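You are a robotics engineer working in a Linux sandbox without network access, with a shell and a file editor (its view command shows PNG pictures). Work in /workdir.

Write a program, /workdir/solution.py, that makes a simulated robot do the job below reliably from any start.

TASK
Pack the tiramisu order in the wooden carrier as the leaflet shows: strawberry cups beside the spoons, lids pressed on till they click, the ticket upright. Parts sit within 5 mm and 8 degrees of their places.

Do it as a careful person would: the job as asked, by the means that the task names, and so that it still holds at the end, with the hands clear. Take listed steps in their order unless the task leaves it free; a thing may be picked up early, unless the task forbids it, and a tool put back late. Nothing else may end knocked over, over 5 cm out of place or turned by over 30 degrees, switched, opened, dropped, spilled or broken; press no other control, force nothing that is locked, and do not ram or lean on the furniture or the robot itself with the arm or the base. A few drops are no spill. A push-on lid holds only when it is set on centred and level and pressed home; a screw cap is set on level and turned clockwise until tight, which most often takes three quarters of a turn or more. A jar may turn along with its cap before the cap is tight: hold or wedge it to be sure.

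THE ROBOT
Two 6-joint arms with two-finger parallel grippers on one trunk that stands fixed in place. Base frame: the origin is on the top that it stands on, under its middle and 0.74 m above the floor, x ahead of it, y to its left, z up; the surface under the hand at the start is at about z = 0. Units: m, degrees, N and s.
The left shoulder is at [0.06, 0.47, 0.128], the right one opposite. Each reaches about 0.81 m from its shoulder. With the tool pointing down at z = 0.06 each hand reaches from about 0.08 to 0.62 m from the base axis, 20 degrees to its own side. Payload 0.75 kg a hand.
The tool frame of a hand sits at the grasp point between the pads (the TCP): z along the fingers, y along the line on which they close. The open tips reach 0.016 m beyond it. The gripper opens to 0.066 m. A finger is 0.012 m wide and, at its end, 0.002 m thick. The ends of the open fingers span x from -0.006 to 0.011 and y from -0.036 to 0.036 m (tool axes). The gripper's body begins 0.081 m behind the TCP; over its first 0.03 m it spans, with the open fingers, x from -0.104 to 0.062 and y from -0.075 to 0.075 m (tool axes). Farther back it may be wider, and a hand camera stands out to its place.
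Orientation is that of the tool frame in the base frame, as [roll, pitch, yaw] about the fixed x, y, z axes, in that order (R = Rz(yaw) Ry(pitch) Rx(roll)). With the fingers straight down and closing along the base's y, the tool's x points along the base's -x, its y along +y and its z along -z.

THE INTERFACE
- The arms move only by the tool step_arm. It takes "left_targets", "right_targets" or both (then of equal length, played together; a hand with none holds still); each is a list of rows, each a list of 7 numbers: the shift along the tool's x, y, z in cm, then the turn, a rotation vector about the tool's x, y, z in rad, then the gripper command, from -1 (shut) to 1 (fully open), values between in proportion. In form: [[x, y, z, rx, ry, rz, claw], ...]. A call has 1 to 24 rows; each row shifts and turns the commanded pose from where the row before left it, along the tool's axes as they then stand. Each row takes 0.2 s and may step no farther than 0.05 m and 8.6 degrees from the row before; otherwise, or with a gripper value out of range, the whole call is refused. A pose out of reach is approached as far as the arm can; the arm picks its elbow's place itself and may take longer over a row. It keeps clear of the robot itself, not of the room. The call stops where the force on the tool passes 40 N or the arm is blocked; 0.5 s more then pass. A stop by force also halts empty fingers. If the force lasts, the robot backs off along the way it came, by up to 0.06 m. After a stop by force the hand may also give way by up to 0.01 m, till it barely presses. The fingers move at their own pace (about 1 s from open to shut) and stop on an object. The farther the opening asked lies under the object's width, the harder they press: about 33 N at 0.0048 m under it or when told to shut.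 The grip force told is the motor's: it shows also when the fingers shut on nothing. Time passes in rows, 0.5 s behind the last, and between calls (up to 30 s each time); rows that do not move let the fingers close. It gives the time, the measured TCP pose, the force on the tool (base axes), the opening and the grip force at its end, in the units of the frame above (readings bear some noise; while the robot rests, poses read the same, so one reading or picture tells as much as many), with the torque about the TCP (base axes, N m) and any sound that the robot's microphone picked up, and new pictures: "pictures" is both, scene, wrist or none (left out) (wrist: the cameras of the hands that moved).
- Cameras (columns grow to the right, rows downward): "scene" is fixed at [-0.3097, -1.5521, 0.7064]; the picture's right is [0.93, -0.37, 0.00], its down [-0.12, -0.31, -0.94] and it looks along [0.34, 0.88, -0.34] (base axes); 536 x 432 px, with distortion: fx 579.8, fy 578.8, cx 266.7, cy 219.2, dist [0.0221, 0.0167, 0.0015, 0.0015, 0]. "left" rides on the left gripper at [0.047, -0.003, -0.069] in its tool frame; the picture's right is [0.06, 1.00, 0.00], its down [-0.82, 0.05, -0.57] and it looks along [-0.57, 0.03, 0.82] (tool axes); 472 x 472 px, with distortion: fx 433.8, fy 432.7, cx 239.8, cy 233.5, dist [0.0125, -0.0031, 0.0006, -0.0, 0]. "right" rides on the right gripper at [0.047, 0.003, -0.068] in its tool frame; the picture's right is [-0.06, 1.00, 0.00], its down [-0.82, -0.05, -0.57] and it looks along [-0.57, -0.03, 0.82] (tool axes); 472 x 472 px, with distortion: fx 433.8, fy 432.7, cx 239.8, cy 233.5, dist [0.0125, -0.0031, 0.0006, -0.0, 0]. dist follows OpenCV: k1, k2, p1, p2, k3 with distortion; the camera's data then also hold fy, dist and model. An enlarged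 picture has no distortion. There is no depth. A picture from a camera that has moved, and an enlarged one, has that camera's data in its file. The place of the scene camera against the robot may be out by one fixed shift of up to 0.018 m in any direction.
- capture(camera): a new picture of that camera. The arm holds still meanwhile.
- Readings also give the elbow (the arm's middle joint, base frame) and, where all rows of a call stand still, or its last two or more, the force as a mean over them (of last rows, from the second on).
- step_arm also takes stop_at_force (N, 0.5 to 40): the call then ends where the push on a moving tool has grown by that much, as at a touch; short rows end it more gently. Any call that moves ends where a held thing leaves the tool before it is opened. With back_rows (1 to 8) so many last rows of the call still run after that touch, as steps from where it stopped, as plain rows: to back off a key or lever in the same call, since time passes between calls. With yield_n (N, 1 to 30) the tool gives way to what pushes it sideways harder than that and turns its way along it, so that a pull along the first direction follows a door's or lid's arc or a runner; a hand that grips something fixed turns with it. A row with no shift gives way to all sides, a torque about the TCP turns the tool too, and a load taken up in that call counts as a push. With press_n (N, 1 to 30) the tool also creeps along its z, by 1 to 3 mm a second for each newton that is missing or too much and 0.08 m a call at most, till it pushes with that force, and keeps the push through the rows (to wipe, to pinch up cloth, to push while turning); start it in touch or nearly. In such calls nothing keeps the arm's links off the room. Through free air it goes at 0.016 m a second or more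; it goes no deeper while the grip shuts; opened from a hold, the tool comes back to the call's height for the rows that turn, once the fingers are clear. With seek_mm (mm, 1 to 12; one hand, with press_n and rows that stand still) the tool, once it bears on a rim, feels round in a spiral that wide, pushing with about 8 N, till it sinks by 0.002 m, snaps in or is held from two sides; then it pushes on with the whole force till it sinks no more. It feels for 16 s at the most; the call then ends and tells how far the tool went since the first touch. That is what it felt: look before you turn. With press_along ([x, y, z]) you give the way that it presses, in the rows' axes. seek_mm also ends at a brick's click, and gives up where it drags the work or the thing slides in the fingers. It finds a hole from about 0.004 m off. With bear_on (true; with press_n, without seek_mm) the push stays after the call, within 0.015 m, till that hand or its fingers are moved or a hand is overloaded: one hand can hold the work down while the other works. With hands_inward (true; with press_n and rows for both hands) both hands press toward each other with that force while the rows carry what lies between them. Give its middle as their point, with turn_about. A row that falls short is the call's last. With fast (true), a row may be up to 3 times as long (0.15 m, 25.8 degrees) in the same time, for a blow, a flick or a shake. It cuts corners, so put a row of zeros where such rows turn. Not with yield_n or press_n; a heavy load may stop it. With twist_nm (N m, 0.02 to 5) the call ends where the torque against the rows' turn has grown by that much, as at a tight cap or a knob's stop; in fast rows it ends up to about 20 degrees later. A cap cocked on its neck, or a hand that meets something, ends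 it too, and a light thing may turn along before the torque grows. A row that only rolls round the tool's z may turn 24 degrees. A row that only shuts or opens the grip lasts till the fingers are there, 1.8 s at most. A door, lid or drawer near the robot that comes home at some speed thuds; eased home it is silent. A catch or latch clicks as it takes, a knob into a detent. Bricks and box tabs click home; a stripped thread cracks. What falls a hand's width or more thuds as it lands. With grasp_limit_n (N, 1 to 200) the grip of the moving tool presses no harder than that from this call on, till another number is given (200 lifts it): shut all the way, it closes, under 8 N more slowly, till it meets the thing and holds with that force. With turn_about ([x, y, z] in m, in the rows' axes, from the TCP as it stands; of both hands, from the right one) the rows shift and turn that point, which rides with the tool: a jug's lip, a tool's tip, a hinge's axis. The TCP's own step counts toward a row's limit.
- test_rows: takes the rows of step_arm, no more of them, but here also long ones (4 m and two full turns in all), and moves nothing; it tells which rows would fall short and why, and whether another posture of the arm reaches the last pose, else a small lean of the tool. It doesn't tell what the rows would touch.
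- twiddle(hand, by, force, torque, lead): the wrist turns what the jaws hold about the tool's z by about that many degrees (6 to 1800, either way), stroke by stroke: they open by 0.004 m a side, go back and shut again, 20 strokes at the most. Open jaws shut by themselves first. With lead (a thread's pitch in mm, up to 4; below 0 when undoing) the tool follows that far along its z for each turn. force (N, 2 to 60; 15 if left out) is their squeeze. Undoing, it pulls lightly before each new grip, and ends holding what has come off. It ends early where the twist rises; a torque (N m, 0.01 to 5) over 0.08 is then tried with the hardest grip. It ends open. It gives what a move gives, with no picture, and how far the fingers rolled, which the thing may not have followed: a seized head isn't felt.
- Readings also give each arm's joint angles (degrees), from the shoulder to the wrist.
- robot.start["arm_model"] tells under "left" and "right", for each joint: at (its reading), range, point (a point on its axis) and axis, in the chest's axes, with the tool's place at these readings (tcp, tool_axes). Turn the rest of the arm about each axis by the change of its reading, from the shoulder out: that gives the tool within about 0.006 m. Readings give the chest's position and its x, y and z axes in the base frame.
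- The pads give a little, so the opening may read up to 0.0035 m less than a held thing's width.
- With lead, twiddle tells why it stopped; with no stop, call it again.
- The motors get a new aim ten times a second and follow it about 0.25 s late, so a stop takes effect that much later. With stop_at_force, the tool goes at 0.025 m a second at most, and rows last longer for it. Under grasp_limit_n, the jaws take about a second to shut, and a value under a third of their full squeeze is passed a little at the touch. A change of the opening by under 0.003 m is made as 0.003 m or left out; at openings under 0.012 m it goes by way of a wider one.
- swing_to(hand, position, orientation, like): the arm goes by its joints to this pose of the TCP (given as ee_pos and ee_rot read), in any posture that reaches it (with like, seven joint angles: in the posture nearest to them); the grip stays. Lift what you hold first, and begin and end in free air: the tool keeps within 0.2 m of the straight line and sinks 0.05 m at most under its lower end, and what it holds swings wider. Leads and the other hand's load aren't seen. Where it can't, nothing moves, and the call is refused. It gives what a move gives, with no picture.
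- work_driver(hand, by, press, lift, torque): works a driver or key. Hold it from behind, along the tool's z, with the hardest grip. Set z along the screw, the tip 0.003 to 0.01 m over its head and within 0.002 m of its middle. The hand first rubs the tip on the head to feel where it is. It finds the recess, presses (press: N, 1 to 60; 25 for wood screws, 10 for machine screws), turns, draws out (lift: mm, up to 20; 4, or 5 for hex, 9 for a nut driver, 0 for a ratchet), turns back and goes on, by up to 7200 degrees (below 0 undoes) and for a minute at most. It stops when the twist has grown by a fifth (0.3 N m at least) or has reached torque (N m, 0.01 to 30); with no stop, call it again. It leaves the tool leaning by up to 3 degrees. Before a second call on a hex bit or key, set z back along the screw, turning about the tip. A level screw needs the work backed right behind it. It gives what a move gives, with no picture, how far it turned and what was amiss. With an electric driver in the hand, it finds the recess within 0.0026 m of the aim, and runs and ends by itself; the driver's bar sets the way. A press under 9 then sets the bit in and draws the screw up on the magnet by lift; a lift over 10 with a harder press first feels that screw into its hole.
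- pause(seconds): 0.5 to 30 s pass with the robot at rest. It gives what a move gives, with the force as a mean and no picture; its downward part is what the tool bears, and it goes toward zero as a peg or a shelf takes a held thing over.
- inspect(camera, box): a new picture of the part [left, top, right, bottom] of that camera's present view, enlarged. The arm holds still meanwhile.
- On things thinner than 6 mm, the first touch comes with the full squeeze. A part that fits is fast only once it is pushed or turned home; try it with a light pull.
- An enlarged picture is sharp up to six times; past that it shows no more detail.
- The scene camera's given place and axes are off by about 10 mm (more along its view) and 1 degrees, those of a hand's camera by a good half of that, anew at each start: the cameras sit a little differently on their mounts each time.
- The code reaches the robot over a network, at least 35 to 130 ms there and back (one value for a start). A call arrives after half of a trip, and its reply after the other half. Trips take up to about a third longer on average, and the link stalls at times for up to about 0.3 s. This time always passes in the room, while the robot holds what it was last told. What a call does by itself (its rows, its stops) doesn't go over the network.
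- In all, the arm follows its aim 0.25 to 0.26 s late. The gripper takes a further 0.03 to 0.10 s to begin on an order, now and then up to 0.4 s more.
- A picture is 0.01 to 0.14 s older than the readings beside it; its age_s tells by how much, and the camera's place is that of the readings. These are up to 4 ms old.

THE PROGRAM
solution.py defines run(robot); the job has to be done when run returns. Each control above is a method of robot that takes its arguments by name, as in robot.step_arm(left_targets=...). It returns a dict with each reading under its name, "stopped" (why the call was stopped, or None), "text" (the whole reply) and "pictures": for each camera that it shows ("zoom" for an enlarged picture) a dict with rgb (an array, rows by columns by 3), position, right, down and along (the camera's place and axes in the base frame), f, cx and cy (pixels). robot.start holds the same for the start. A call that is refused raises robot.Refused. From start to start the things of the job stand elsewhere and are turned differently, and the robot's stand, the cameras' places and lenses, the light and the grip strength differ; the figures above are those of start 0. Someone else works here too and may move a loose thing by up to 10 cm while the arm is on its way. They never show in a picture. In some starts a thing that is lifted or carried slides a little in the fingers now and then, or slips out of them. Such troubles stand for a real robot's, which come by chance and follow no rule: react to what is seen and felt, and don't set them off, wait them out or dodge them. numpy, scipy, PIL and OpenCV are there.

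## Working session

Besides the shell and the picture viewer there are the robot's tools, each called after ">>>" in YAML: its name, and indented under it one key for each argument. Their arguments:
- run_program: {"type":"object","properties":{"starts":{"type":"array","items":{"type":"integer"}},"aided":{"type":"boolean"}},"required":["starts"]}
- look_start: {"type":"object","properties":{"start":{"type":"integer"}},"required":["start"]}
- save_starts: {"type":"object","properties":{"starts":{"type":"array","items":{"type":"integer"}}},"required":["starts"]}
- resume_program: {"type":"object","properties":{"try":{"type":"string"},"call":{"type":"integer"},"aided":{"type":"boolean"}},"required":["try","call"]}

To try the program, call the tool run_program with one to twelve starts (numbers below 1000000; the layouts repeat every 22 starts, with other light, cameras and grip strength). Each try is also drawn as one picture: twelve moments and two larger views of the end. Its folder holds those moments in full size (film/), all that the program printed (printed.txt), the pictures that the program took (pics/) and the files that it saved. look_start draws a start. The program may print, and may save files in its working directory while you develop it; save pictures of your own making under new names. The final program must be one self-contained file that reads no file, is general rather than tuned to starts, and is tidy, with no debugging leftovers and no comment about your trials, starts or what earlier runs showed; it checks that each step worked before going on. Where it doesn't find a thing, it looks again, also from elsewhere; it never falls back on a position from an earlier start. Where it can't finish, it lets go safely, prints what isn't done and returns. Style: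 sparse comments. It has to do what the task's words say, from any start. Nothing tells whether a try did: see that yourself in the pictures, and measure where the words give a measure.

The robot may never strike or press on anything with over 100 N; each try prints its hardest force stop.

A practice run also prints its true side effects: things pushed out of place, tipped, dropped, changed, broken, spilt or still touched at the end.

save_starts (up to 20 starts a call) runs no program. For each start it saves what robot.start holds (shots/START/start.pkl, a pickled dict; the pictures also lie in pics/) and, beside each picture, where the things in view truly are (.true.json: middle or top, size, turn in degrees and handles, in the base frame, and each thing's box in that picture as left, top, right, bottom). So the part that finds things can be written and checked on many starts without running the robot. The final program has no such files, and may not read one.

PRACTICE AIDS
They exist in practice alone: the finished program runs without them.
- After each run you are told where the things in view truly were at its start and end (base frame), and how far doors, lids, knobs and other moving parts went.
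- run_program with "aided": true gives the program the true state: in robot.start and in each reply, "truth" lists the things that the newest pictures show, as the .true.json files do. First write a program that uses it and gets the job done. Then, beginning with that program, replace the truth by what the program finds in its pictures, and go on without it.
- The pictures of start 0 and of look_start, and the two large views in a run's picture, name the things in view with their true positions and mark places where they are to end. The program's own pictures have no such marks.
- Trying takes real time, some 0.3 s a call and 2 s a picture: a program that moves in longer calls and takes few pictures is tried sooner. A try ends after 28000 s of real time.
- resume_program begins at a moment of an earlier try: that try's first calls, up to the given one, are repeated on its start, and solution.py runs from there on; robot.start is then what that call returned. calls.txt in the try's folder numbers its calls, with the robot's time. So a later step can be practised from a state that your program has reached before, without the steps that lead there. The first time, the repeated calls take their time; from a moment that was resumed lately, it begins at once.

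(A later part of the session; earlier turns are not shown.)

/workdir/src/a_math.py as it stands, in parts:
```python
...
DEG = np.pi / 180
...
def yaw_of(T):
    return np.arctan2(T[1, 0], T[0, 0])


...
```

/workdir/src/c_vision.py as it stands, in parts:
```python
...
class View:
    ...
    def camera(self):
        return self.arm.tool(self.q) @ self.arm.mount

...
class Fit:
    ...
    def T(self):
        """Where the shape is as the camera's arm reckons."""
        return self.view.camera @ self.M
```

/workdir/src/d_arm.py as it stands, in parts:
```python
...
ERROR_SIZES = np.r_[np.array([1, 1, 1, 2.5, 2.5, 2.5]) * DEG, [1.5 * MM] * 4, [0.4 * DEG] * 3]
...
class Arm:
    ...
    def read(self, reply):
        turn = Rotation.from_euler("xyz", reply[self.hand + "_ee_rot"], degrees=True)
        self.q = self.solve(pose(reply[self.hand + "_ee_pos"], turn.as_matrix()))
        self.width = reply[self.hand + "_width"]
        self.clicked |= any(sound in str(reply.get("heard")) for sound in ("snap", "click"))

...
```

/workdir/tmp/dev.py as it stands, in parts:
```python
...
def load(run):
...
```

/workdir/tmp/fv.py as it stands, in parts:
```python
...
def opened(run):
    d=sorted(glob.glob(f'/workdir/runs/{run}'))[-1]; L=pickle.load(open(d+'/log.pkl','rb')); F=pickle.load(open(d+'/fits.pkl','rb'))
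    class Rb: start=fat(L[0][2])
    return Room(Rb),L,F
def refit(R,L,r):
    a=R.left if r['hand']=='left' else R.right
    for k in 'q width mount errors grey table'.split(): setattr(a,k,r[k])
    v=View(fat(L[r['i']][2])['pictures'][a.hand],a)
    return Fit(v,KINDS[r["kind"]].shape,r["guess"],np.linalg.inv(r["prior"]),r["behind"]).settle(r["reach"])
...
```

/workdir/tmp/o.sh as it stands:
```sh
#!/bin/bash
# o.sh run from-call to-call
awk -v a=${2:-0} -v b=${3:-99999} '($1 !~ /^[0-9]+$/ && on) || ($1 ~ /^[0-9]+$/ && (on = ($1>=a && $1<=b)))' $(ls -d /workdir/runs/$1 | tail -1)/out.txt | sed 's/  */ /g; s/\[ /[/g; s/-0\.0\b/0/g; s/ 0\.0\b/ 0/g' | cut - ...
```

```bash
cd /workdir; python3 tmp/fv.py 023_start10 319 321 322 324 && echo done
```

```text
319 spoon 0.46 25 [-0.54  1.23 -0.04 -2.16 -1.37  0.01] [2.12 0.75 1.12 0.61 1.88 2.49]
321 rack 0.93 86 [10.86  0.91  0.78 -0.03 -0.08 -0.11] [0.37 2.83 0.76 0.3  0.26 0.17]
322 spoon 0.21 12 [ 0.05 -0.18  0.01 -0.49  0.45 -0.  ] [2.22 2.01 1.11 1.41 1.99 2.5 ]
324 rack 0.89 84 [-5.9  -1.31  0.57  0.04  0.07  3.9 ] [0.37 2.66 0.78 0.3  0.26 0.16]
done
```

View /workdir/tmp/m.png

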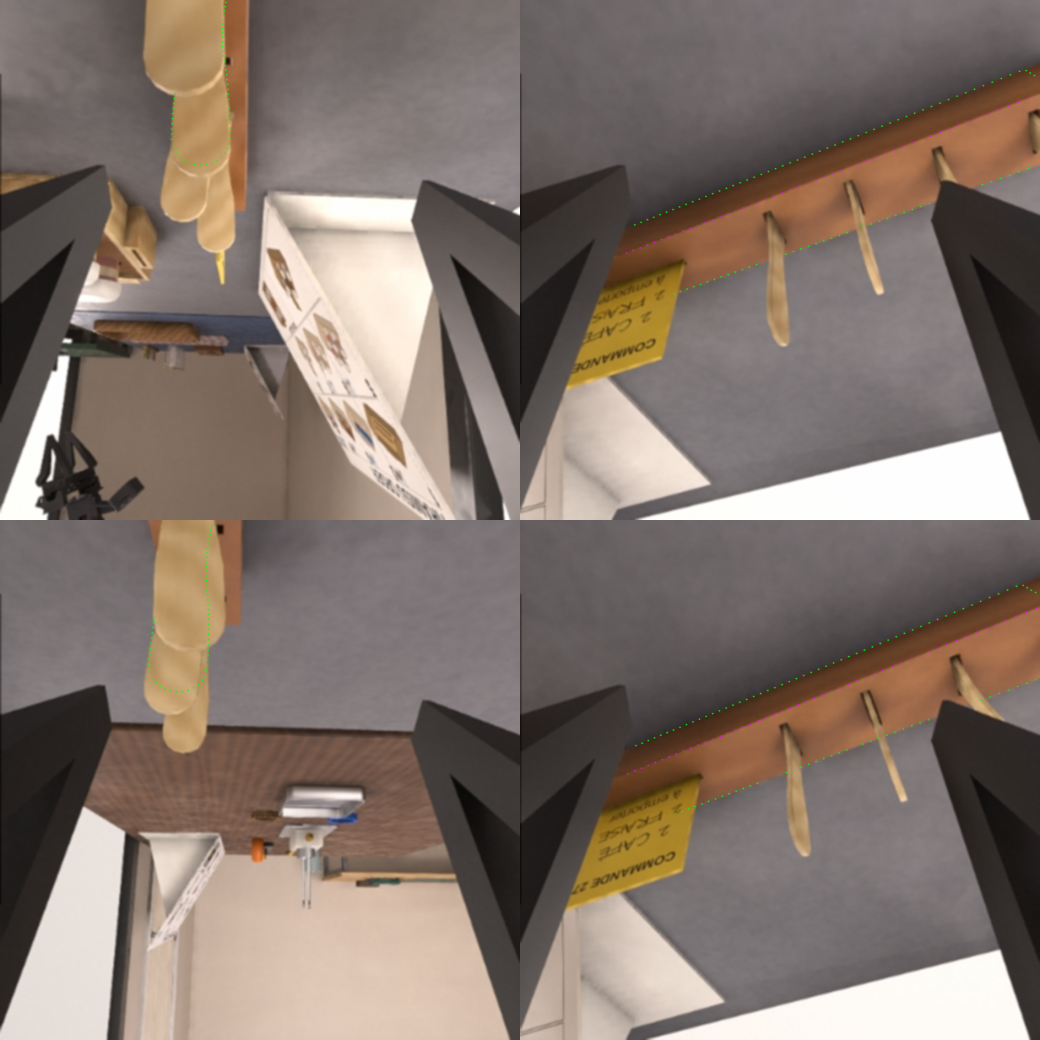

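```bash
cd /workdir; W=150 bash tmp/o.sh 023_start10 0 505 | grep " l \|carrier \[" | grep -v "carrie OK.*tru \[2\.\|BAD 0.00" | head -60; python3 - <<'E'
exec(open('/workdir/tmp/fv.py').read().split("if __name__")[0])
R,L,F=opened('023_start10')
for n in (319,321,324,327,330,331):
    r=F[n]; print(n,r['q']/DEG, r['errors']/ERROR_SIZES)
tr=L[529][2]['truth']; tr=tr['things'] if isinstance(tr,dict) else tr
for t in tr: print(t['name'],t['centre'],t['yaw'],t['tilt'])
for n in (321,324,327,330,331):
    f=refit(R,L,F[n]); print(n,f.T[:3,3]*1e3,yaw_of(f.T)/DEG, (f.view.camera@f.guess)[:3,3]*1e3, yaw_of(f.view.camera@f.guess)/DEG)
E
```

```text
 49 94 carrier [0.3 0] -91.11151895160232 []
 51 100 fit#139 l ice pa OK 1.00/1.00 96 [-0.9 1.2 2.3 0.1 -0.2 0.2] tru [7.2 -3.8 2.3] y-0 t0
 53 102 fit#140 l ice pa OK 1.00/1.00 64 [0.7 0.8 3.0 0 0 0] tru [7.7 -2.9 3.0] y-0 t0
 65 114 fit#141 l ice pa OK 1.00/1.00 52 [0.2 -0.1 -0.2 -0.1 -0.2 0] tru [7.7 -2.8 2.9] y-0 t1
 71 125 fit#144 l ice pa OK 0.83/0.96 44 [-0.3 0 -0.1 0 -0.2 -0.1] tru [2.9 -1.9 0.9] y-0 t1
 85 138 fit#148 l ice pa OK 0.89/0.96 47 [0 0 0 0 0.1 0] tru [3.3 -1.9 0.7] y-0 t0
 94 156 fit#153 l pot ho OK 1.00/1.00 192 [1.1 0 1.2 -0.1 -0.1 0.1] tru [5.0 -1.3 1.2] y180 t0
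 96 159 fit#154 l pot ho OK 1.00/1.00 110 [0.1 -0.1 1.5 -0.1 -0.1 0.1] tru [5.1 -1.4 1.5] y180 t0
 111 176 fit#155 l pot ho OK 0.94/0.94 49 [0.4 -0.2 -0.2 -0.2 0 0] tru [5.6 -1.5 1.2] y180 t0
 117 186 fit#158 l pot ho OK 0.94/0.94 49 [0.2 0.1 -0.2 0.1 0 0] tru [2.8 -2.3 0.6] y180 t1
 135 202 fit#162 l pot ho OK 0.90/0.90 46 [-0.1 0.1 0.3 0.1 0.1 0] tru [2.6 -2.2 1.3] y179 t0
 135 202 fit#163 l carrie BAD 1.00/1.00 14 [0.2 0.5 0.3 0 -0.1 0] tru [2.5 -2.1 0.3] y-0 t0
 161 241 fit#177 l carrie OK 1.00/1.00 214 [0.1 -0.2 0.9 0.1 -0.1 0] tru [1.9 -1.9 0.9] y-0 t0
 164 242 fit#178 l carrie OK 1.00/1.00 211 [-0.2 -0.2 0.7 0.1 0 0] tru [1.8 -1.7 0.7] y-0 t0
 164 242 fit#181 l strawb OK 0.90/0.90 63 [-0.7 -0.6 1.5 0 0.7 0.1] tru [2.1 -1.8 0] y-106 t1
 178 255 fit#182 l carrie OK 1.00/1.00 227 [0 -0.1 1.0 0.1 0 0] tru [1.8 -1.7 1.0] y-0 t0
 178 255 fit#185 l strawb OK 0.83/0.83 29 [-0.5 -0.6 1.1 -0.2 0.5 0] tru [3.0 -1.9 0.1] y-105 t1
 205 292 fit#200 l strawb OK 0.66/0.68 37 [-1.3 -0.5 1.7 0.1 0.8 0] tru [3.4 -1.7 -0.6] y117 t1
 219 305 fit#204 l strawb BAD 0.64/0.64 9 [-0.9 -0.7 0.7 0 0.1 0] tru [4.2 -1.6 -2.6] y117 t2
 243 340 fit#213 l carrie OK 0.94/0.94 151 [0.5 0.8 0.3 0 -0.1 0.1] tru [3.2 -2.5 0.3] y-0 t0
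 246 342 fit#217 l coffee OK 0.92/0.92 46 [-0.2 -0.3 0.4 0 0.1 0] tru [3.3 -2.5 0.9] y84 t1
 263 357 fit#218 l carrie OK 0.99/0.99 126 [0.3 -0.7 1.4 0 -0.2 0] tru [1.9 -2.5 1.5] y-0 t0
 268 368 fit#224 l coffee OK 0.97/0.97 66 [-1.1 1.0 0 0 -0.1 0] tru [2.7 -1.6 0.9] y84 t0
 268 368 fit#225 l strawb OK 0.99/0.99 88 [-0.2 -0.2 -0.1 0 0 0] tru [2.8 -2.1 0.7] y-106 t0
 268 368 fit#226 l strawb BAD 1.00/1.00 9 [0.0 0 0 0 0 0] tru [1.9 -2.0 0.8] y116 t0
 291 401 fit#234 l coffee OK 0.89/0.89 56 [0.3 -1.7 1.6 -0.5 0.2 0.1] tru [3.7 -2.1 -0.7] y162 t2
 305 414 fit#238 l coffee OK 0.79/0.79 22 [0.3 -1.6 1.1 -0.3 0.1 0] tru [3.9 -1.9 -0.5] y162 t1
 310 424 fit#239 l carrie OK 1.00/1.00 431 [-0.3 -0.4 0 0.1 0.1 0.1] tru [1.9 -2.1 0] y0 t0
 310 424 fit#240 l coffee OK 0.97/0.97 66 [-0.7 -0.2 0 0 0 0] tru [2.4 -1.5 0] y161 t0
 310 424 fit#241 l strawb OK 0.96/0.96 81 [0.0 0.3 0 0 0 0] tru [2.4 -1.8 -0.3] y-106 t0
 310 424 fit#242 l strawb OK 0.93/0.93 84 [0.1 0.3 -0.1 0.1 0 0] tru [1.4 -1.8 -0.3] y116 t0
 310 424 fit#243 l coffee OK 0.83/0.83 40 [0.3 0.1 0 0 0 0] tru [2.3 -1.5 0.1] y84 t0
 330 453 fit#249 l carrie OK 0.99/0.99 245 [-0.4 -0.8 0.8 0.1 0 -0.1] tru [1.3 -1.9 0.8] y-0 t0
 333 454 fit#250 l carrie OK 1.00/1.00 243 [-0.4 -0.9 0.6 0 0 -0.1] tru [0.9 -1.8 0.6] y-0 t0
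 333 454 fit#253 l lid OK 1.00/1.00 42 [-0.2 -0.4 0.5 0.2 0.4 0] tru [1.4 -2.2 0] y75 t0
 344 463 fit#254 l carrie OK 0.99/0.99 240 [-0.3 0.2 1.0 0.1 0 0] tru [1.7 -1.7 1.1] y-0 t0
 344 463 fit#257 l lid BAD 0.79/0.96 19 [-0.3 -0.2 0.4 -0.1 0.6 0] tru [1.4 -1.8 0.6] y75 t0
 382 519 fit#267 l carrie OK 1.00/1.00 139 [-0.4 -0.4 0.2 0 0 -0.1] tru [1.5 -1.5 0.2] y-0 t0
 385 520 fit#268 l carrie OK 1.00/1.00 141 [-0.6 0 0.1 0.1 0.1 -0.1] tru [1.7 -1.1 0.1] y-0 t0
 385 520 fit#271 l lid OK 0.97/0.97 34 [-0.7 -0.1 0.4 0.2 -0.1 0] tru [1.4 -1.7 -0.1] y-36 t0
 394 527 fit#275 l lid BAD 0.43/0.43 9 [-0.2 0 0.1 0 0 0] tru [2.7 -1.1 -0.5] y-36 t0
 434 582 fit#290 l lid OK 1.00/1.00 65 [-0.3 -0.1 0.2 0 0 0] tru [2.3 -2.7 1.2] y107 t0
 446 592 fit#294 l lid OK 1.00/1.00 50 [-0.7 -0.3 0.7 -0.3 0.4 0] tru [3.1 -2.9 0.8] y105 t0
 467 624 fit#296 l lid OK 1.00/1.00 79 [1.7 1.4 0.1 0 0 0] tru [2.7 -2.8 0.6] y105 t0
 467 624 fit#300 l coffee OK 0.92/0.92 35 [-0.2 -0.1 0 0 0 0] tru [3.2 -2.4 0.1] y161 t0
 490 655 fit#308 l lid OK 1.00/1.00 39 [-0.5 -0.2 0.4 0 0.3 0] tru [3.2 -1.9 -0.5] y-148 t1
 501 664 fit#312 l lid BAD 1.00/1.00 15 [-0.5 -0.3 0.4 0.1 0.1 0] tru [2.3 -1.5 -0.2] y-149 t0
319 [  2.67 -53.4   69.7  -40.04  80.71 104.02] [-0.64 -0.22 -0.15  0.19 -0.62 -0.75 -0.09  0.64 -0.52 -0.58 -0.32 -1.62 -0.12]
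321 [-26.5  -62.76  72.68  -0.75  82.89   1.19] [-0.64 -0.22 -0.15  0.19 -0.62 -0.75 -0.09  0.64 -0.52 -0.58 -0.32 -1.62 -0.12]
324 [-27.49 -61.74  70.95  -0.65  83.81   1.08] [-0.64 -0.22 -0.15  0.19 -0.62 -0.75 -0.09  0.64 -0.52 -0.58 -0.32 -1.62 -0.12]
327 [-28.17 -61.16  69.63  -0.63  84.05   1.7 ] [-0.64 -0.22 -0.15  0.19 -0.62 -0.75 -0.09  0.64 -0.52 -0.58 -0.32 -1.62 -0.12]
330 [-28.64 -60.91  69.29  -0.55  84.43   1.11] [-0.64 -0.22 -0.15  0.19 -0.62 -0.75 -0.09  0.64 -0.52 -0.58 -0.32 -1.62 -0.12]
331 [-28.64 -60.91  69.29  -0.55  84.43   1.11] [-0.64 -0.22 -0.15  0.19 -0.62 -0.75 -0.09  0.64 -0.52 -0.58 -0.32 -1.62 -0.12]
wooden dessert carrier [0.319, -0.011, 0.02] -91.0 0
ice pack [0.312, -0.002, 0.017] -91.0 0
card pot holder [0.313, 0.0, 0.06] 90.0 0
coffee tiramisu cup [0.265, 0.043, 0.035] 123.0 0
strawberry tiramisu cup [0.36, -0.042, 0.035] 76.0 0
coffee tiramisu cup [0.362, 0.043, 0.035] -99.0 0
strawberry tiramisu cup [0.263, -0.041, 0.035] -102.0 0
wooden dessert spoon [0.502, 0.365, 0.053] -90.0 3
wooden dessert spoon [0.502, 0.325, 0.053] -90.0 3
wooden dessert spoon [0.497, 0.285, 0.053] -90.0 3
wooden dessert spoon [0.503, 0.245, 0.053] -90.0 3
order ticket [0.502, 0.165, 0.049] -90.0 2
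domed lid [0.36, -0.042, 0.066] -61.0 0
domed lid [0.263, -0.041, 0.066] 96.0 0
domed lid [0.362, 0.043, 0.066] -91.0 0
domed lid [0.265, 0.043, 0.066] 163.0 0
321 [506.01 236.52   0.78] -0.11052639288467984 [495.15 235.61   0.  ] 3.2024639716875584e-14
324 [505.97 227.42   0.57] 179.90119279676546 [499.99 226.53   0.  ] 176.00000000000003
327 [505.9  227.41   0.65] -0.08529396439942151 [505.94 227.44   0.  ] -0.09880720323441533
330 [505.78 219.41   0.65] -0.06146132431043717 [499.88 217.41   0.  ] 2.075793051618853e-14
331 [505.87 319.93   0.63] -0.0385028227130743 [495.88 321.41   0.  ] 4.00000000000002
```

```bash
cd /workdir; W=230 bash tmp/o.sh 023_start17 560 640 | grep -v "carrie OK"; echo; W=230 bash tmp/o.sh 023_start17 860 1075 | grep -v "carrie OK"
```

```text
 574 804 descend gate 32: 50.0/3.2 44.5/0.5 36.3/1.2 34.9/0.8 35.1/1.1 39.7/2.5 35.9/2.1 36.9/1.7 31.9/3.0 31.7/0.7 31.5/1.4 31.5/1.6 31.4/3.2 31.0/2.0 30.9/1.8!4 31.0/2.1!4 [0.6 0.2 0.2]
 575 806 lower -> False
 577 806 fit#345 l spoon OK 0.86/0.86 49 [-0.5 0.4 0.7 0.2 0.2 -0.5] tru [0.7 -6.4 -1.2] y-0 t0
 577 806 fit#346 l carrie BAD 0.00/0.00 0 [0.0 0 0 0 0 0] tru [2.6 -5.8 0] y-1 t0
 577 806 fit#347 r spoon OK 0.64/0.64 56 [-2.0 0 0.1 0 1.2 0.4] tru [1.3 -5.3 -1.4] y-0 t0
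 594 825 descend gate 32: 43.8/0.2 34.7/0.9 35.2/1.4 35.3/1.7 35.7/0.3 33.0/2.2 30.6/2.4 28.8/1.3 25.2/1.4 21.0/0.8 15.7/0.7 7.6/1.1 1.8/2.3 1.7/2.3 1.7/1.1 1.8/1.3!3 1.4/3.3!3 0.2/1.1!3 [0.3 -0.2 -0.5]
 596 825 fit#349 l spoon OK 0.98/0.98 53 [-2.2 -0.4 0 -0.2 0.4 0.3] tru [0.5 -5.0 0.1] y-0 t2
 596 825 fit#351 r spoon BAD 0.51/0.51 21 [-1.7 -0.1 0.1 0 1.2 -0.6] tru [1.8 -4.7 0] y-1 t2
 596 825 lower -> True
 599 828 check spoon 
 599 828 fit#353 r spoon OK 0.80/0.80 61 [-0.8 0.1 0 -1.3 3.4 -0.5] tru [2.3 -5.2 -0.7] y-1 t4
 601 835 pick right spoon tilt 0 w2
 603 838 fit#354 r spoon BAD 0.34/0.34 26 [-1.6 -0.5 0 0.5 -1.7 0] tru [1.4 -2.1 0.2] y-1 t4
 603 838 pick TROUBLE the spoon isn't where it was
 603 838 recover 
 603 838 search carrier
 605 841 search -> True
 605 841 check spoon
 607 843 fit#359 r spoon BAD 0.23/0.23 18 [-0.5 -0.2 0 -0.2 -0.7 -0.5] tru [1.4 -4.1 -0.1] y-2 t4
 609 846 fit#361 r spoon OK 0.86/0.86 66 [0.0 0.6 0 0.5 -0.4 0.4] tru [1.7 -4.5 -0.3] y-1 t4
 609 846 pick right spoon tilt 0 w2
 611 852 fit#362 r spoon OK 0.88/0.88 68 [0.5 -0.6 0 0.8 0.7 -0.2] tru [0.1 -5.8 -0.1] y-1 t4
 621 867 descend gate 21: 32.0/0.9 25.9/0.2 21.4/1.0 19.7/2.0 15.6/2.3 13.2/1.5 11.7/1.0 7.2/1.1 0.6/0.8 [-0.1 0 0]
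 622 869 shut 1.2 F 19.9
 624 871 fit#363 r spoon OK 0.87/0.87 68 [0.2 -0.6 -0.5 -0.9 -0.1 0.1] tru [-0.1 -5.5 -1.0] y-1 t3
 631 885 fit#366 r spoon OK 0.76/0.76 59 [-0.1 0 -0.1 -0.2 0.1 -0.1] tru [1.1 -6.9 -0.6] y0 t0
 631 885 fit#368 l spoon OK 0.84/0.84 81 [-0.1 0.7 2.1 0.3 0.1 -0.1] tru [0.1 -6.0 0.5] y0 t0

 861 1189 pick left spoon tilt 40 w17
 863 1192 fit#441 l spoon OK 0.83/0.83 62 [-0.3 -1.4 0.8 -2.6 1.5 -0.6] tru [4.3 -6.2 0.8] y-1 t3
 874 1207 descend gate 21: 33.9/1.4 27.6/1.8 24.1/0.8 21.4/1.4 19.0/0.4 16.4/0.3 12.8/0.2 10.0/1.3 5.2/1.4 -2.1/1.0 [0 -0.5 -0.2]
 875 1209 shut 16.3 F 12.2
 877 1211 fit#442 l spoon OK 0.79/0.79 46 [-0.5 -0.9 0.6 -0.6 0.1 0.2] tru [5.2 -6.0 1.2] y-1 t4
 883 1222 fit#445 l spoon OK 0.86/0.86 49 [-0.4 -0.2 0.5 -0.1 0.4 0.1] tru [0.5 -5.1 0.4] y-2 t1
 883 1222 fit#446 l carrie BAD 0.00/0.00 0 [0.0 0 0 0 0 0] tru [2.7 -5.6 0] y-0 t0
 883 1222 fit#447 r spoon OK 0.81/0.81 69 [0.5 0.1 0.6 0 -1.3 0.4] tru [1.2 -4.8 0.5] y-1 t1
 896 1236 descend gate 32: 48.0/2.0 41.5/2.3 37.6/2.2 37.5/1.0 37.1/1.4 38.1/2.6 33.8/1.7 32.0/2.1 31.8/3.3 31.9/2.5 31.6/1.6 31.6/1.7!4 31.2/3.0!4 30.1/0.9!5 [0.0 0 0.3]
 897 1238 lower -> False
 899 1238 fit#449 l spoon OK 0.82/0.82 47 [0.6 -1.2 1.8 -0.9 -0.5 -0.1] tru [0.1 -4.9 -1.1] y-1 t1
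 899 1238 fit#450 l carrie BAD 0.00/0.00 0 [0.0 0 0 0 0 0] tru [3.0 -5.7 0] y-0 t0
 899 1238 fit#451 r spoon OK 0.80/0.80 66 [1.6 0 0.3 0 -2.1 0.4] tru [0.5 -4.8 -1.3] y-1 t1
 911 1251 descend gate 32: 47.2/3.3 36.1/2.7 38.5/1.0 33.8/0.6 33.6/0.9 31.4/1.3 31.3/2.2 31.4/2.7 31.3/2.7 30.5/1.5 30.6/2.0!3 29.2/0.5!3 29.2/0.3!5 [0.0 0.2 -0.1]
 912 1252 lower -> False
 914 1252 fit#453 l spoon OK 0.86/0.86 51 [2.0 -0.2 2.2 -0.3 -1.3 0] tru [0.6 -5.9 -2.1] y-1 t1
 914 1252 fit#454 l carrie BAD 0.00/0.00 0 [0.0 0 0 0 0 0] tru [3.3 -5.8 0] y-0 t0
 914 1252 fit#455 r spoon OK 0.69/0.69 56 [1.0 0 0.4 0 -1.5 0.5] tru [1.0 -4.7 -2.4] y-0 t1
 927 1266 descend gate 32: 44.4/2.7 41.5/1.5 34.5/1.5 34.4/1.1 35.1/1.2 34.0/1.6 33.9/1.2 32.0/2.3 31.4/2.1 31.0/2.2 31.0/1.2 30.9/0.9 30.7/0.3!3 30.7/0.1!5 [0.2 0 0.2]
 928 1268 lower -> False
 934 1274 fit#458 l spoon OK 0.90/0.90 53 [-0.4 0.2 0.9 0.1 -0.1 -0.1] tru [0.3 -5.0 -0.7] y-1 t1
 934 1274 fit#459 l carrie BAD 0.00/0.00 0 [0.0 0 0 0 0 0] tru [3.4 -6.1 0] y-0 t0
 934 1274 fit#460 r spoon OK 0.63/0.63 47 [0.9 0.2 0.4 0 -0.9 -2.3] tru [0.5 -6.3 -1.3] y-4 t1
 954 1296 descend gate 32: 48.7/1.2 41.0/1.2 39.7/0.7 34.3/1.7 34.1/0.7 37.2/1.3 37.1/1.0 35.7/1.5 37.1/1.2 37.5/1.5 36.4/1.3 34.8/1.4 32.5/0.9 29.8/0.9 27.1/0.5 25.6/0.3 19.8/0.6 17.4/1.0 10.2/0.4 2.7/0.7 -0.4/1.6 [0.1 -0.2 -0.4]
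 956 1296 fit#462 l spoon OK 0.98/0.98 47 [-0.3 0.2 0.3 0.1 -0.2 0.4] tru [0.7 -4.8 -0.5] y-1 t0
 956 1296 fit#464 r spoon BAD 0.19/0.19 5 [-0.4 0 -0.1 0 0.5 0.1] tru [1.7 -5.3 -0.5] y-1 t0
 956 1296 lower -> True
 959 1299 check spoon 
 959 1299 fit#466 r spoon BAD 0.50/0.50 35 [0.5 0 0 0.4 -0.6 -0.8] tru [4.9 -5.0 -0.8] y-4 t5
 963 1308 fit#468 r spoon OK 0.71/0.71 54 [-0.6 -0.3 0 3.1 0.3 0.3] tru [2.1 -4.4 -0.7] y-3 t5
 963 1308 pack ticket 
 964 1312 pick left ticket tilt 48 w2
 966 1317 fit#469 l ticket OK 1.00/1.00 51 [0.9 -1.7 1.1 -1.9 0.2 0.2] tru [2.5 -6.2 0.6] y-0 t2
 978 1332 descend gate 22: 31.3/2.0 28.8/1.3 25.9/1.8 26.8/1.4 22.7/1.0 19.3/0.7 16.1/0.6 13.1/0.6 8.7/1.6 4.5/1.7 -0.6/2.0 [-0.3 0 -0.4]
 979 1334 shut 0.5 F 28.1
 980 1336 pick TROUBLE the ticket slipped out of the fingers
 980 1336 recover 
 982 1340 search carrier
 986 1350 search -> True
 986 1350 search rack
 989 1357 fit#471 l rack OK 0.95/0.95 93 [5.9 -0.6 0.1 0 -0.1 -0.5] 
 989 1357 search -> True
 989 1357 pick left ticket tilt -48 w2
 991 1362 fit#472 l ticket OK 0.92/0.92 57 [-3.2 2.6 -0.4 -2.2 -4.3 -1.1] tru [5.3 -7.3 0] y-1 t4
1002 1376 descend gate 22: 34.8/2.0 31.1/1.0 25.0/1.2 23.2/0.8 21.0/0.5 18.5/0.2 14.8/0.8 11.4/1.1 7.0/1.1 -0.6/1.8 [-0.3 -0.2 -0.3]
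1003 1378 shut 0.7 F 21.8
1005 1380 fit#473 l ticket OK 0.98/0.98 52 [-0.1 -1.0 -0.7 -0.7 -0.3 0.4] tru [2.7 -6.5 -1.3] y0 t3
1011 1389 fit#476 l ticket OK 0.98/0.98 52 [-0.2 0 -0.2 0 0.3 0] tru [1.0 -7.3 -2.5] y0 t5
1011 1389 fit#477 l carrie BAD 0.40/0.40 52 [-0.3 -0.5 -0.2 0 0 -0.1] tru [1.6 -5.4 -0.2] y-0 t0
1011 1389 fit#478 r ticket OK 0.86/0.86 61 [-4.2 1.0 0.7 -0.2 4.6 0.2] tru [2.1 -5.5 -2.1] y0 t5
1025 1404 descend gate 20: 35.2/7.8 36.3/3.1 26.2/1.7 22.2/1.8 22.5/0.5 22.5/0.6 20.0/0.7 19.5/0.8 18.3/0.7 18.2/2.1 17.9/1.8 17.9/1.6 17.9/1.5!3 18.0/1.4!4 17.9/1.4!5 [0.2 0.4 0.1]
1026 1406 lower -> False
1028 1406 fit#480 l ticket OK 0.98/0.98 53 [0.3 0 -0.2 0 0 0] tru [0.7 -6.4 -2.3] y-1 t0
1028 1406 fit#482 r ticket BAD 0.51/0.53 38 [-1.6 0.1 1.0 0 1.1 0] tru [1.7 -7.7 -0.8] y-1 t0
1042 1422 descend gate 20: 26.8/8.9 25.7/1.9 25.0/1.2 27.6/0.8 26.1/1.9 25.0/0.7 21.5/1.7 22.7/0.8 20.8/1.5 20.1/1.3 20.1/1.4 20.1/1.1 20.0/2.0!3 19.9/1.1!4 20.0/1.1!5 [0.4 0.4 0.2]
1043 1424 lower -> False
1045 1424 fit#484 l ticket OK 0.98/0.98 54 [-0.6 0 0.3 0 0.4 0] tru [1.3 -6.2 -2.2] y-0 t4
1045 1424 fit#485 l carrie BAD 0.45/0.45 43 [-0.2 -0.6 -0.1 0 0 0] tru [1.7 -5.4 -0.1] y-0 t0
1045 1424 fit#486 r ticket OK 0.65/0.66 46 [-0.8 0.2 0.9 -0.2 0.6 0] tru [2.2 -6.0 -1.4] y-0 t4
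1055 1435 descend gate 20: 26.2/5.0!-3 25.6/3.2!-3 30.5/1.8 27.4/0.5 25.0/0.8 21.2/0.9 16.3/0.3 15.3/0.5 7.6/1.1 6.9/1.3 0.3/0.7 [-0.1 -0.3 0]
1057 1435 fit#488 l ticket OK 0.98/0.98 43 [0.2 -0.1 -0.3 -0.1 0.1 -0.1] tru [0.7 -6.0 -2.4] y-0 t3
1057 1435 fit#490 r ticket OK 0.92/0.92 35 [-2.5 0.3 1.9 -0.4 2.5 0.1] tru [2.1 -6.1 -0.5] y-0 t3
1057 1435 lower -> True
1060 1439 check ticket 
1060 1439 fit#492 r ticket OK 0.94/0.94 48 [0.4 0.9 0 -1.4 0 0.4] tru [2.6 -6.2 -0.8] y0 t1
1063 1449 end, real 1653 s
```

```bash
cd /workdir; python3 - <<'E'
exec(open('/workdir/tmp/fv.py').read().split("if __name__")[0])
import re
for d in sorted(glob.glob('runs/02[1-3]_*')):
    L=pickle.load(open(d+'/log.pkl','rb'))
    out=open(d+'/out.txt').read().splitlines()
    on=None
    for l in out:
        m=re.match(r'\s*(\d+)\s+\d+ pick (left|right) ticket',l)
        if m: on=m.group(2)
        m=re.match(r'\s*(\d+)\s+\d+\s+shut',l)
        if m and on:
            n=int(m.group(1)); print(d[5:],[ '%.1f'%(L[i][2][on+'_width']*1e3) for i in range(n,min(n+22,len(L))) if on+'_width' in L[i][2]], L[n+1][2].get('stopped')); on=None
L=pickle.load(open('runs/023_start17/log.pkl','rb'))
print(L[980][2]['text'][:1500])
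E
```

```text
Traceback (most recent call last):
  File "<stdin>", line 4, in <module>
FileNotFoundError: [Errno 2] No such file or directory: 'runs/022_start2/log.pkl'
```

```bash
cd /workdir; python3 - <<'E'
exec(open('/workdir/tmp/fv.py').read().split("if __name__")[0])
import re,os
for d in sorted(glob.glob('runs/02[0-3]_*')):
    if not os.path.exists(d+'/log.pkl'): continue
    L=pickle.load(open(d+'/log.pkl','rb'))
    out=open(d+'/out.txt').read().splitlines()
    on=None
    for l in out:
        m=re.match(r'\s*(\d+)\s+\d+ pick (left|right) ticket',l)
        if m: on=m.group(2)
        m=re.match(r'\s*(\d+)\s+\d+\s+shut',l)
        if m and on:
            n=int(m.group(1)); print(d[5:],' '.join( '%.1f'%(L[i][2][on+'_width']*1e3) for i in range(n,min(n+22,len(L))) if on+'_width' in L[i][2]), L[n+1][2].get('stopped')); on=None
L=pickle.load(open('runs/023_start17/log.pkl','rb'))
print(L[980][2]['text'][:1500])
E
```

```text
t: 1336.4
left_ee_pos: [0.4948, 0.182, 0.1138]
left_ee_rot: [-175.6, 43.4, 90.5]
left_wrist_force: [4.1, -1.8, -5.1]
left_moment: [0.11, -0.07, 0.0]
left_width: 0.0003
left_finger_force: 33.4
left_joint angles: [18.6, 28.0, 0.0, 82.8, 47.2, 66.5, -91.4]
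left_elbow: [0.2429, 0.408, 0.365]
right_ee_pos: [0.207, -0.4524, 0.2603]
right_ee_rot: [-179.0, -19.1, -178.0]
right_wrist_force: [2.4, 0.1, 0.1]
right_moment: [0.07, -0.07, 0.03]
right_width: 0.066
right_finger_force: 0.0
right_joint angles: [6.3, -27.4, 0.0, 112.3, 0.4, 114.4, 4.3]
right_elbow: [-0.025, -0.4791, 0.4221]
left joints allow a turn about the tool's z of: [80.0, -260.0]
chest position: [0.0, 0.0001, 0.128]
chest axes: [[1.0, 0.0, 0.0], [0.0, 1.0, 0.0], [0.0, 0.0, 1.0]]
```

```bash
cd /workdir; python3 - <<'E'
exec(open('/workdir/tmp/fv.py').read().split("if __name__")[0])
import re,os
for d in sorted(glob.glob('runs/02[0-3]_*')):
    if not os.path.exists(d+'/log.pkl'): continue
    L=pickle.load(open(d+'/log.pkl','rb'))
    out=open(d+'/out.txt').read().splitlines()
    on=None
    for l in out:
        m=re.match(r'\s*(\d+)\s+\d+\s+pick\s+(left|right)\s+ticket',l)
        if m: on=m.group(2)
        m=re.match(r'\s*(\d+)\s+\d+\s+shut',l)
        if m and on:
            n=int(m.group(1)); print(d[5:],' '.join( '%.1f/%.0f'%(L[i][2][on+'_width']*1e3,L[i][2][on+'_finger_force']) for i in range(n,min(n+12,len(L))) if on+'_width' in L[i][2]), L[n+1][2].get('stopped')); on=None
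E
```

```text
020_start1 0.6/28 0.6/28 0.6/28 0.6/28 0.6/28 0.6/28 0.6/28 0.6/28 0.6/28 None
020_start5 0.6/23 0.6/23 0.6/24 0.6/23 0.6/23 0.6/24 0.6/24 0.6/24 0.6/24 None
021_start1 0.6/28 0.6/28 0.6/28 0.6/28 0.6/28 0.6/28 0.6/29 0.6/28 None
021_start7 0.5/30 0.5/29 0.5/29 0.5/29 0.5/29 0.5/30 0.5/29 0.5/29 None
023_start13 0.5/33 0.5/33 0.5/33 0.5/34 0.5/32 0.5/33 0.5/33 0.5/33 None
023_start16 0.4/34 0.4/34 0.4/33 0.4/33 0.4/33 0.4/33 0.4/33 0.4/34 None
023_start17 0.5/28 0.3/33 22.4/0 22.4/0 65.6/0 65.6/0 65.6/0 65.6/0 65.6/0 65.6/0 None
023_start17 0.7/22 0.7/22 0.7/21 0.7/20 0.7/21 0.7/21 0.7/21 0.7/21 None
023_start18 0.5/21 0.5/22 0.5/22 0.5/21 0.5/22 0.5/21 0.5/22 0.5/21 None
023_start24 0.7/16 0.7/15 0.7/16 0.7/16 0.7/16 0.7/16 0.7/16 0.7/15 None
```

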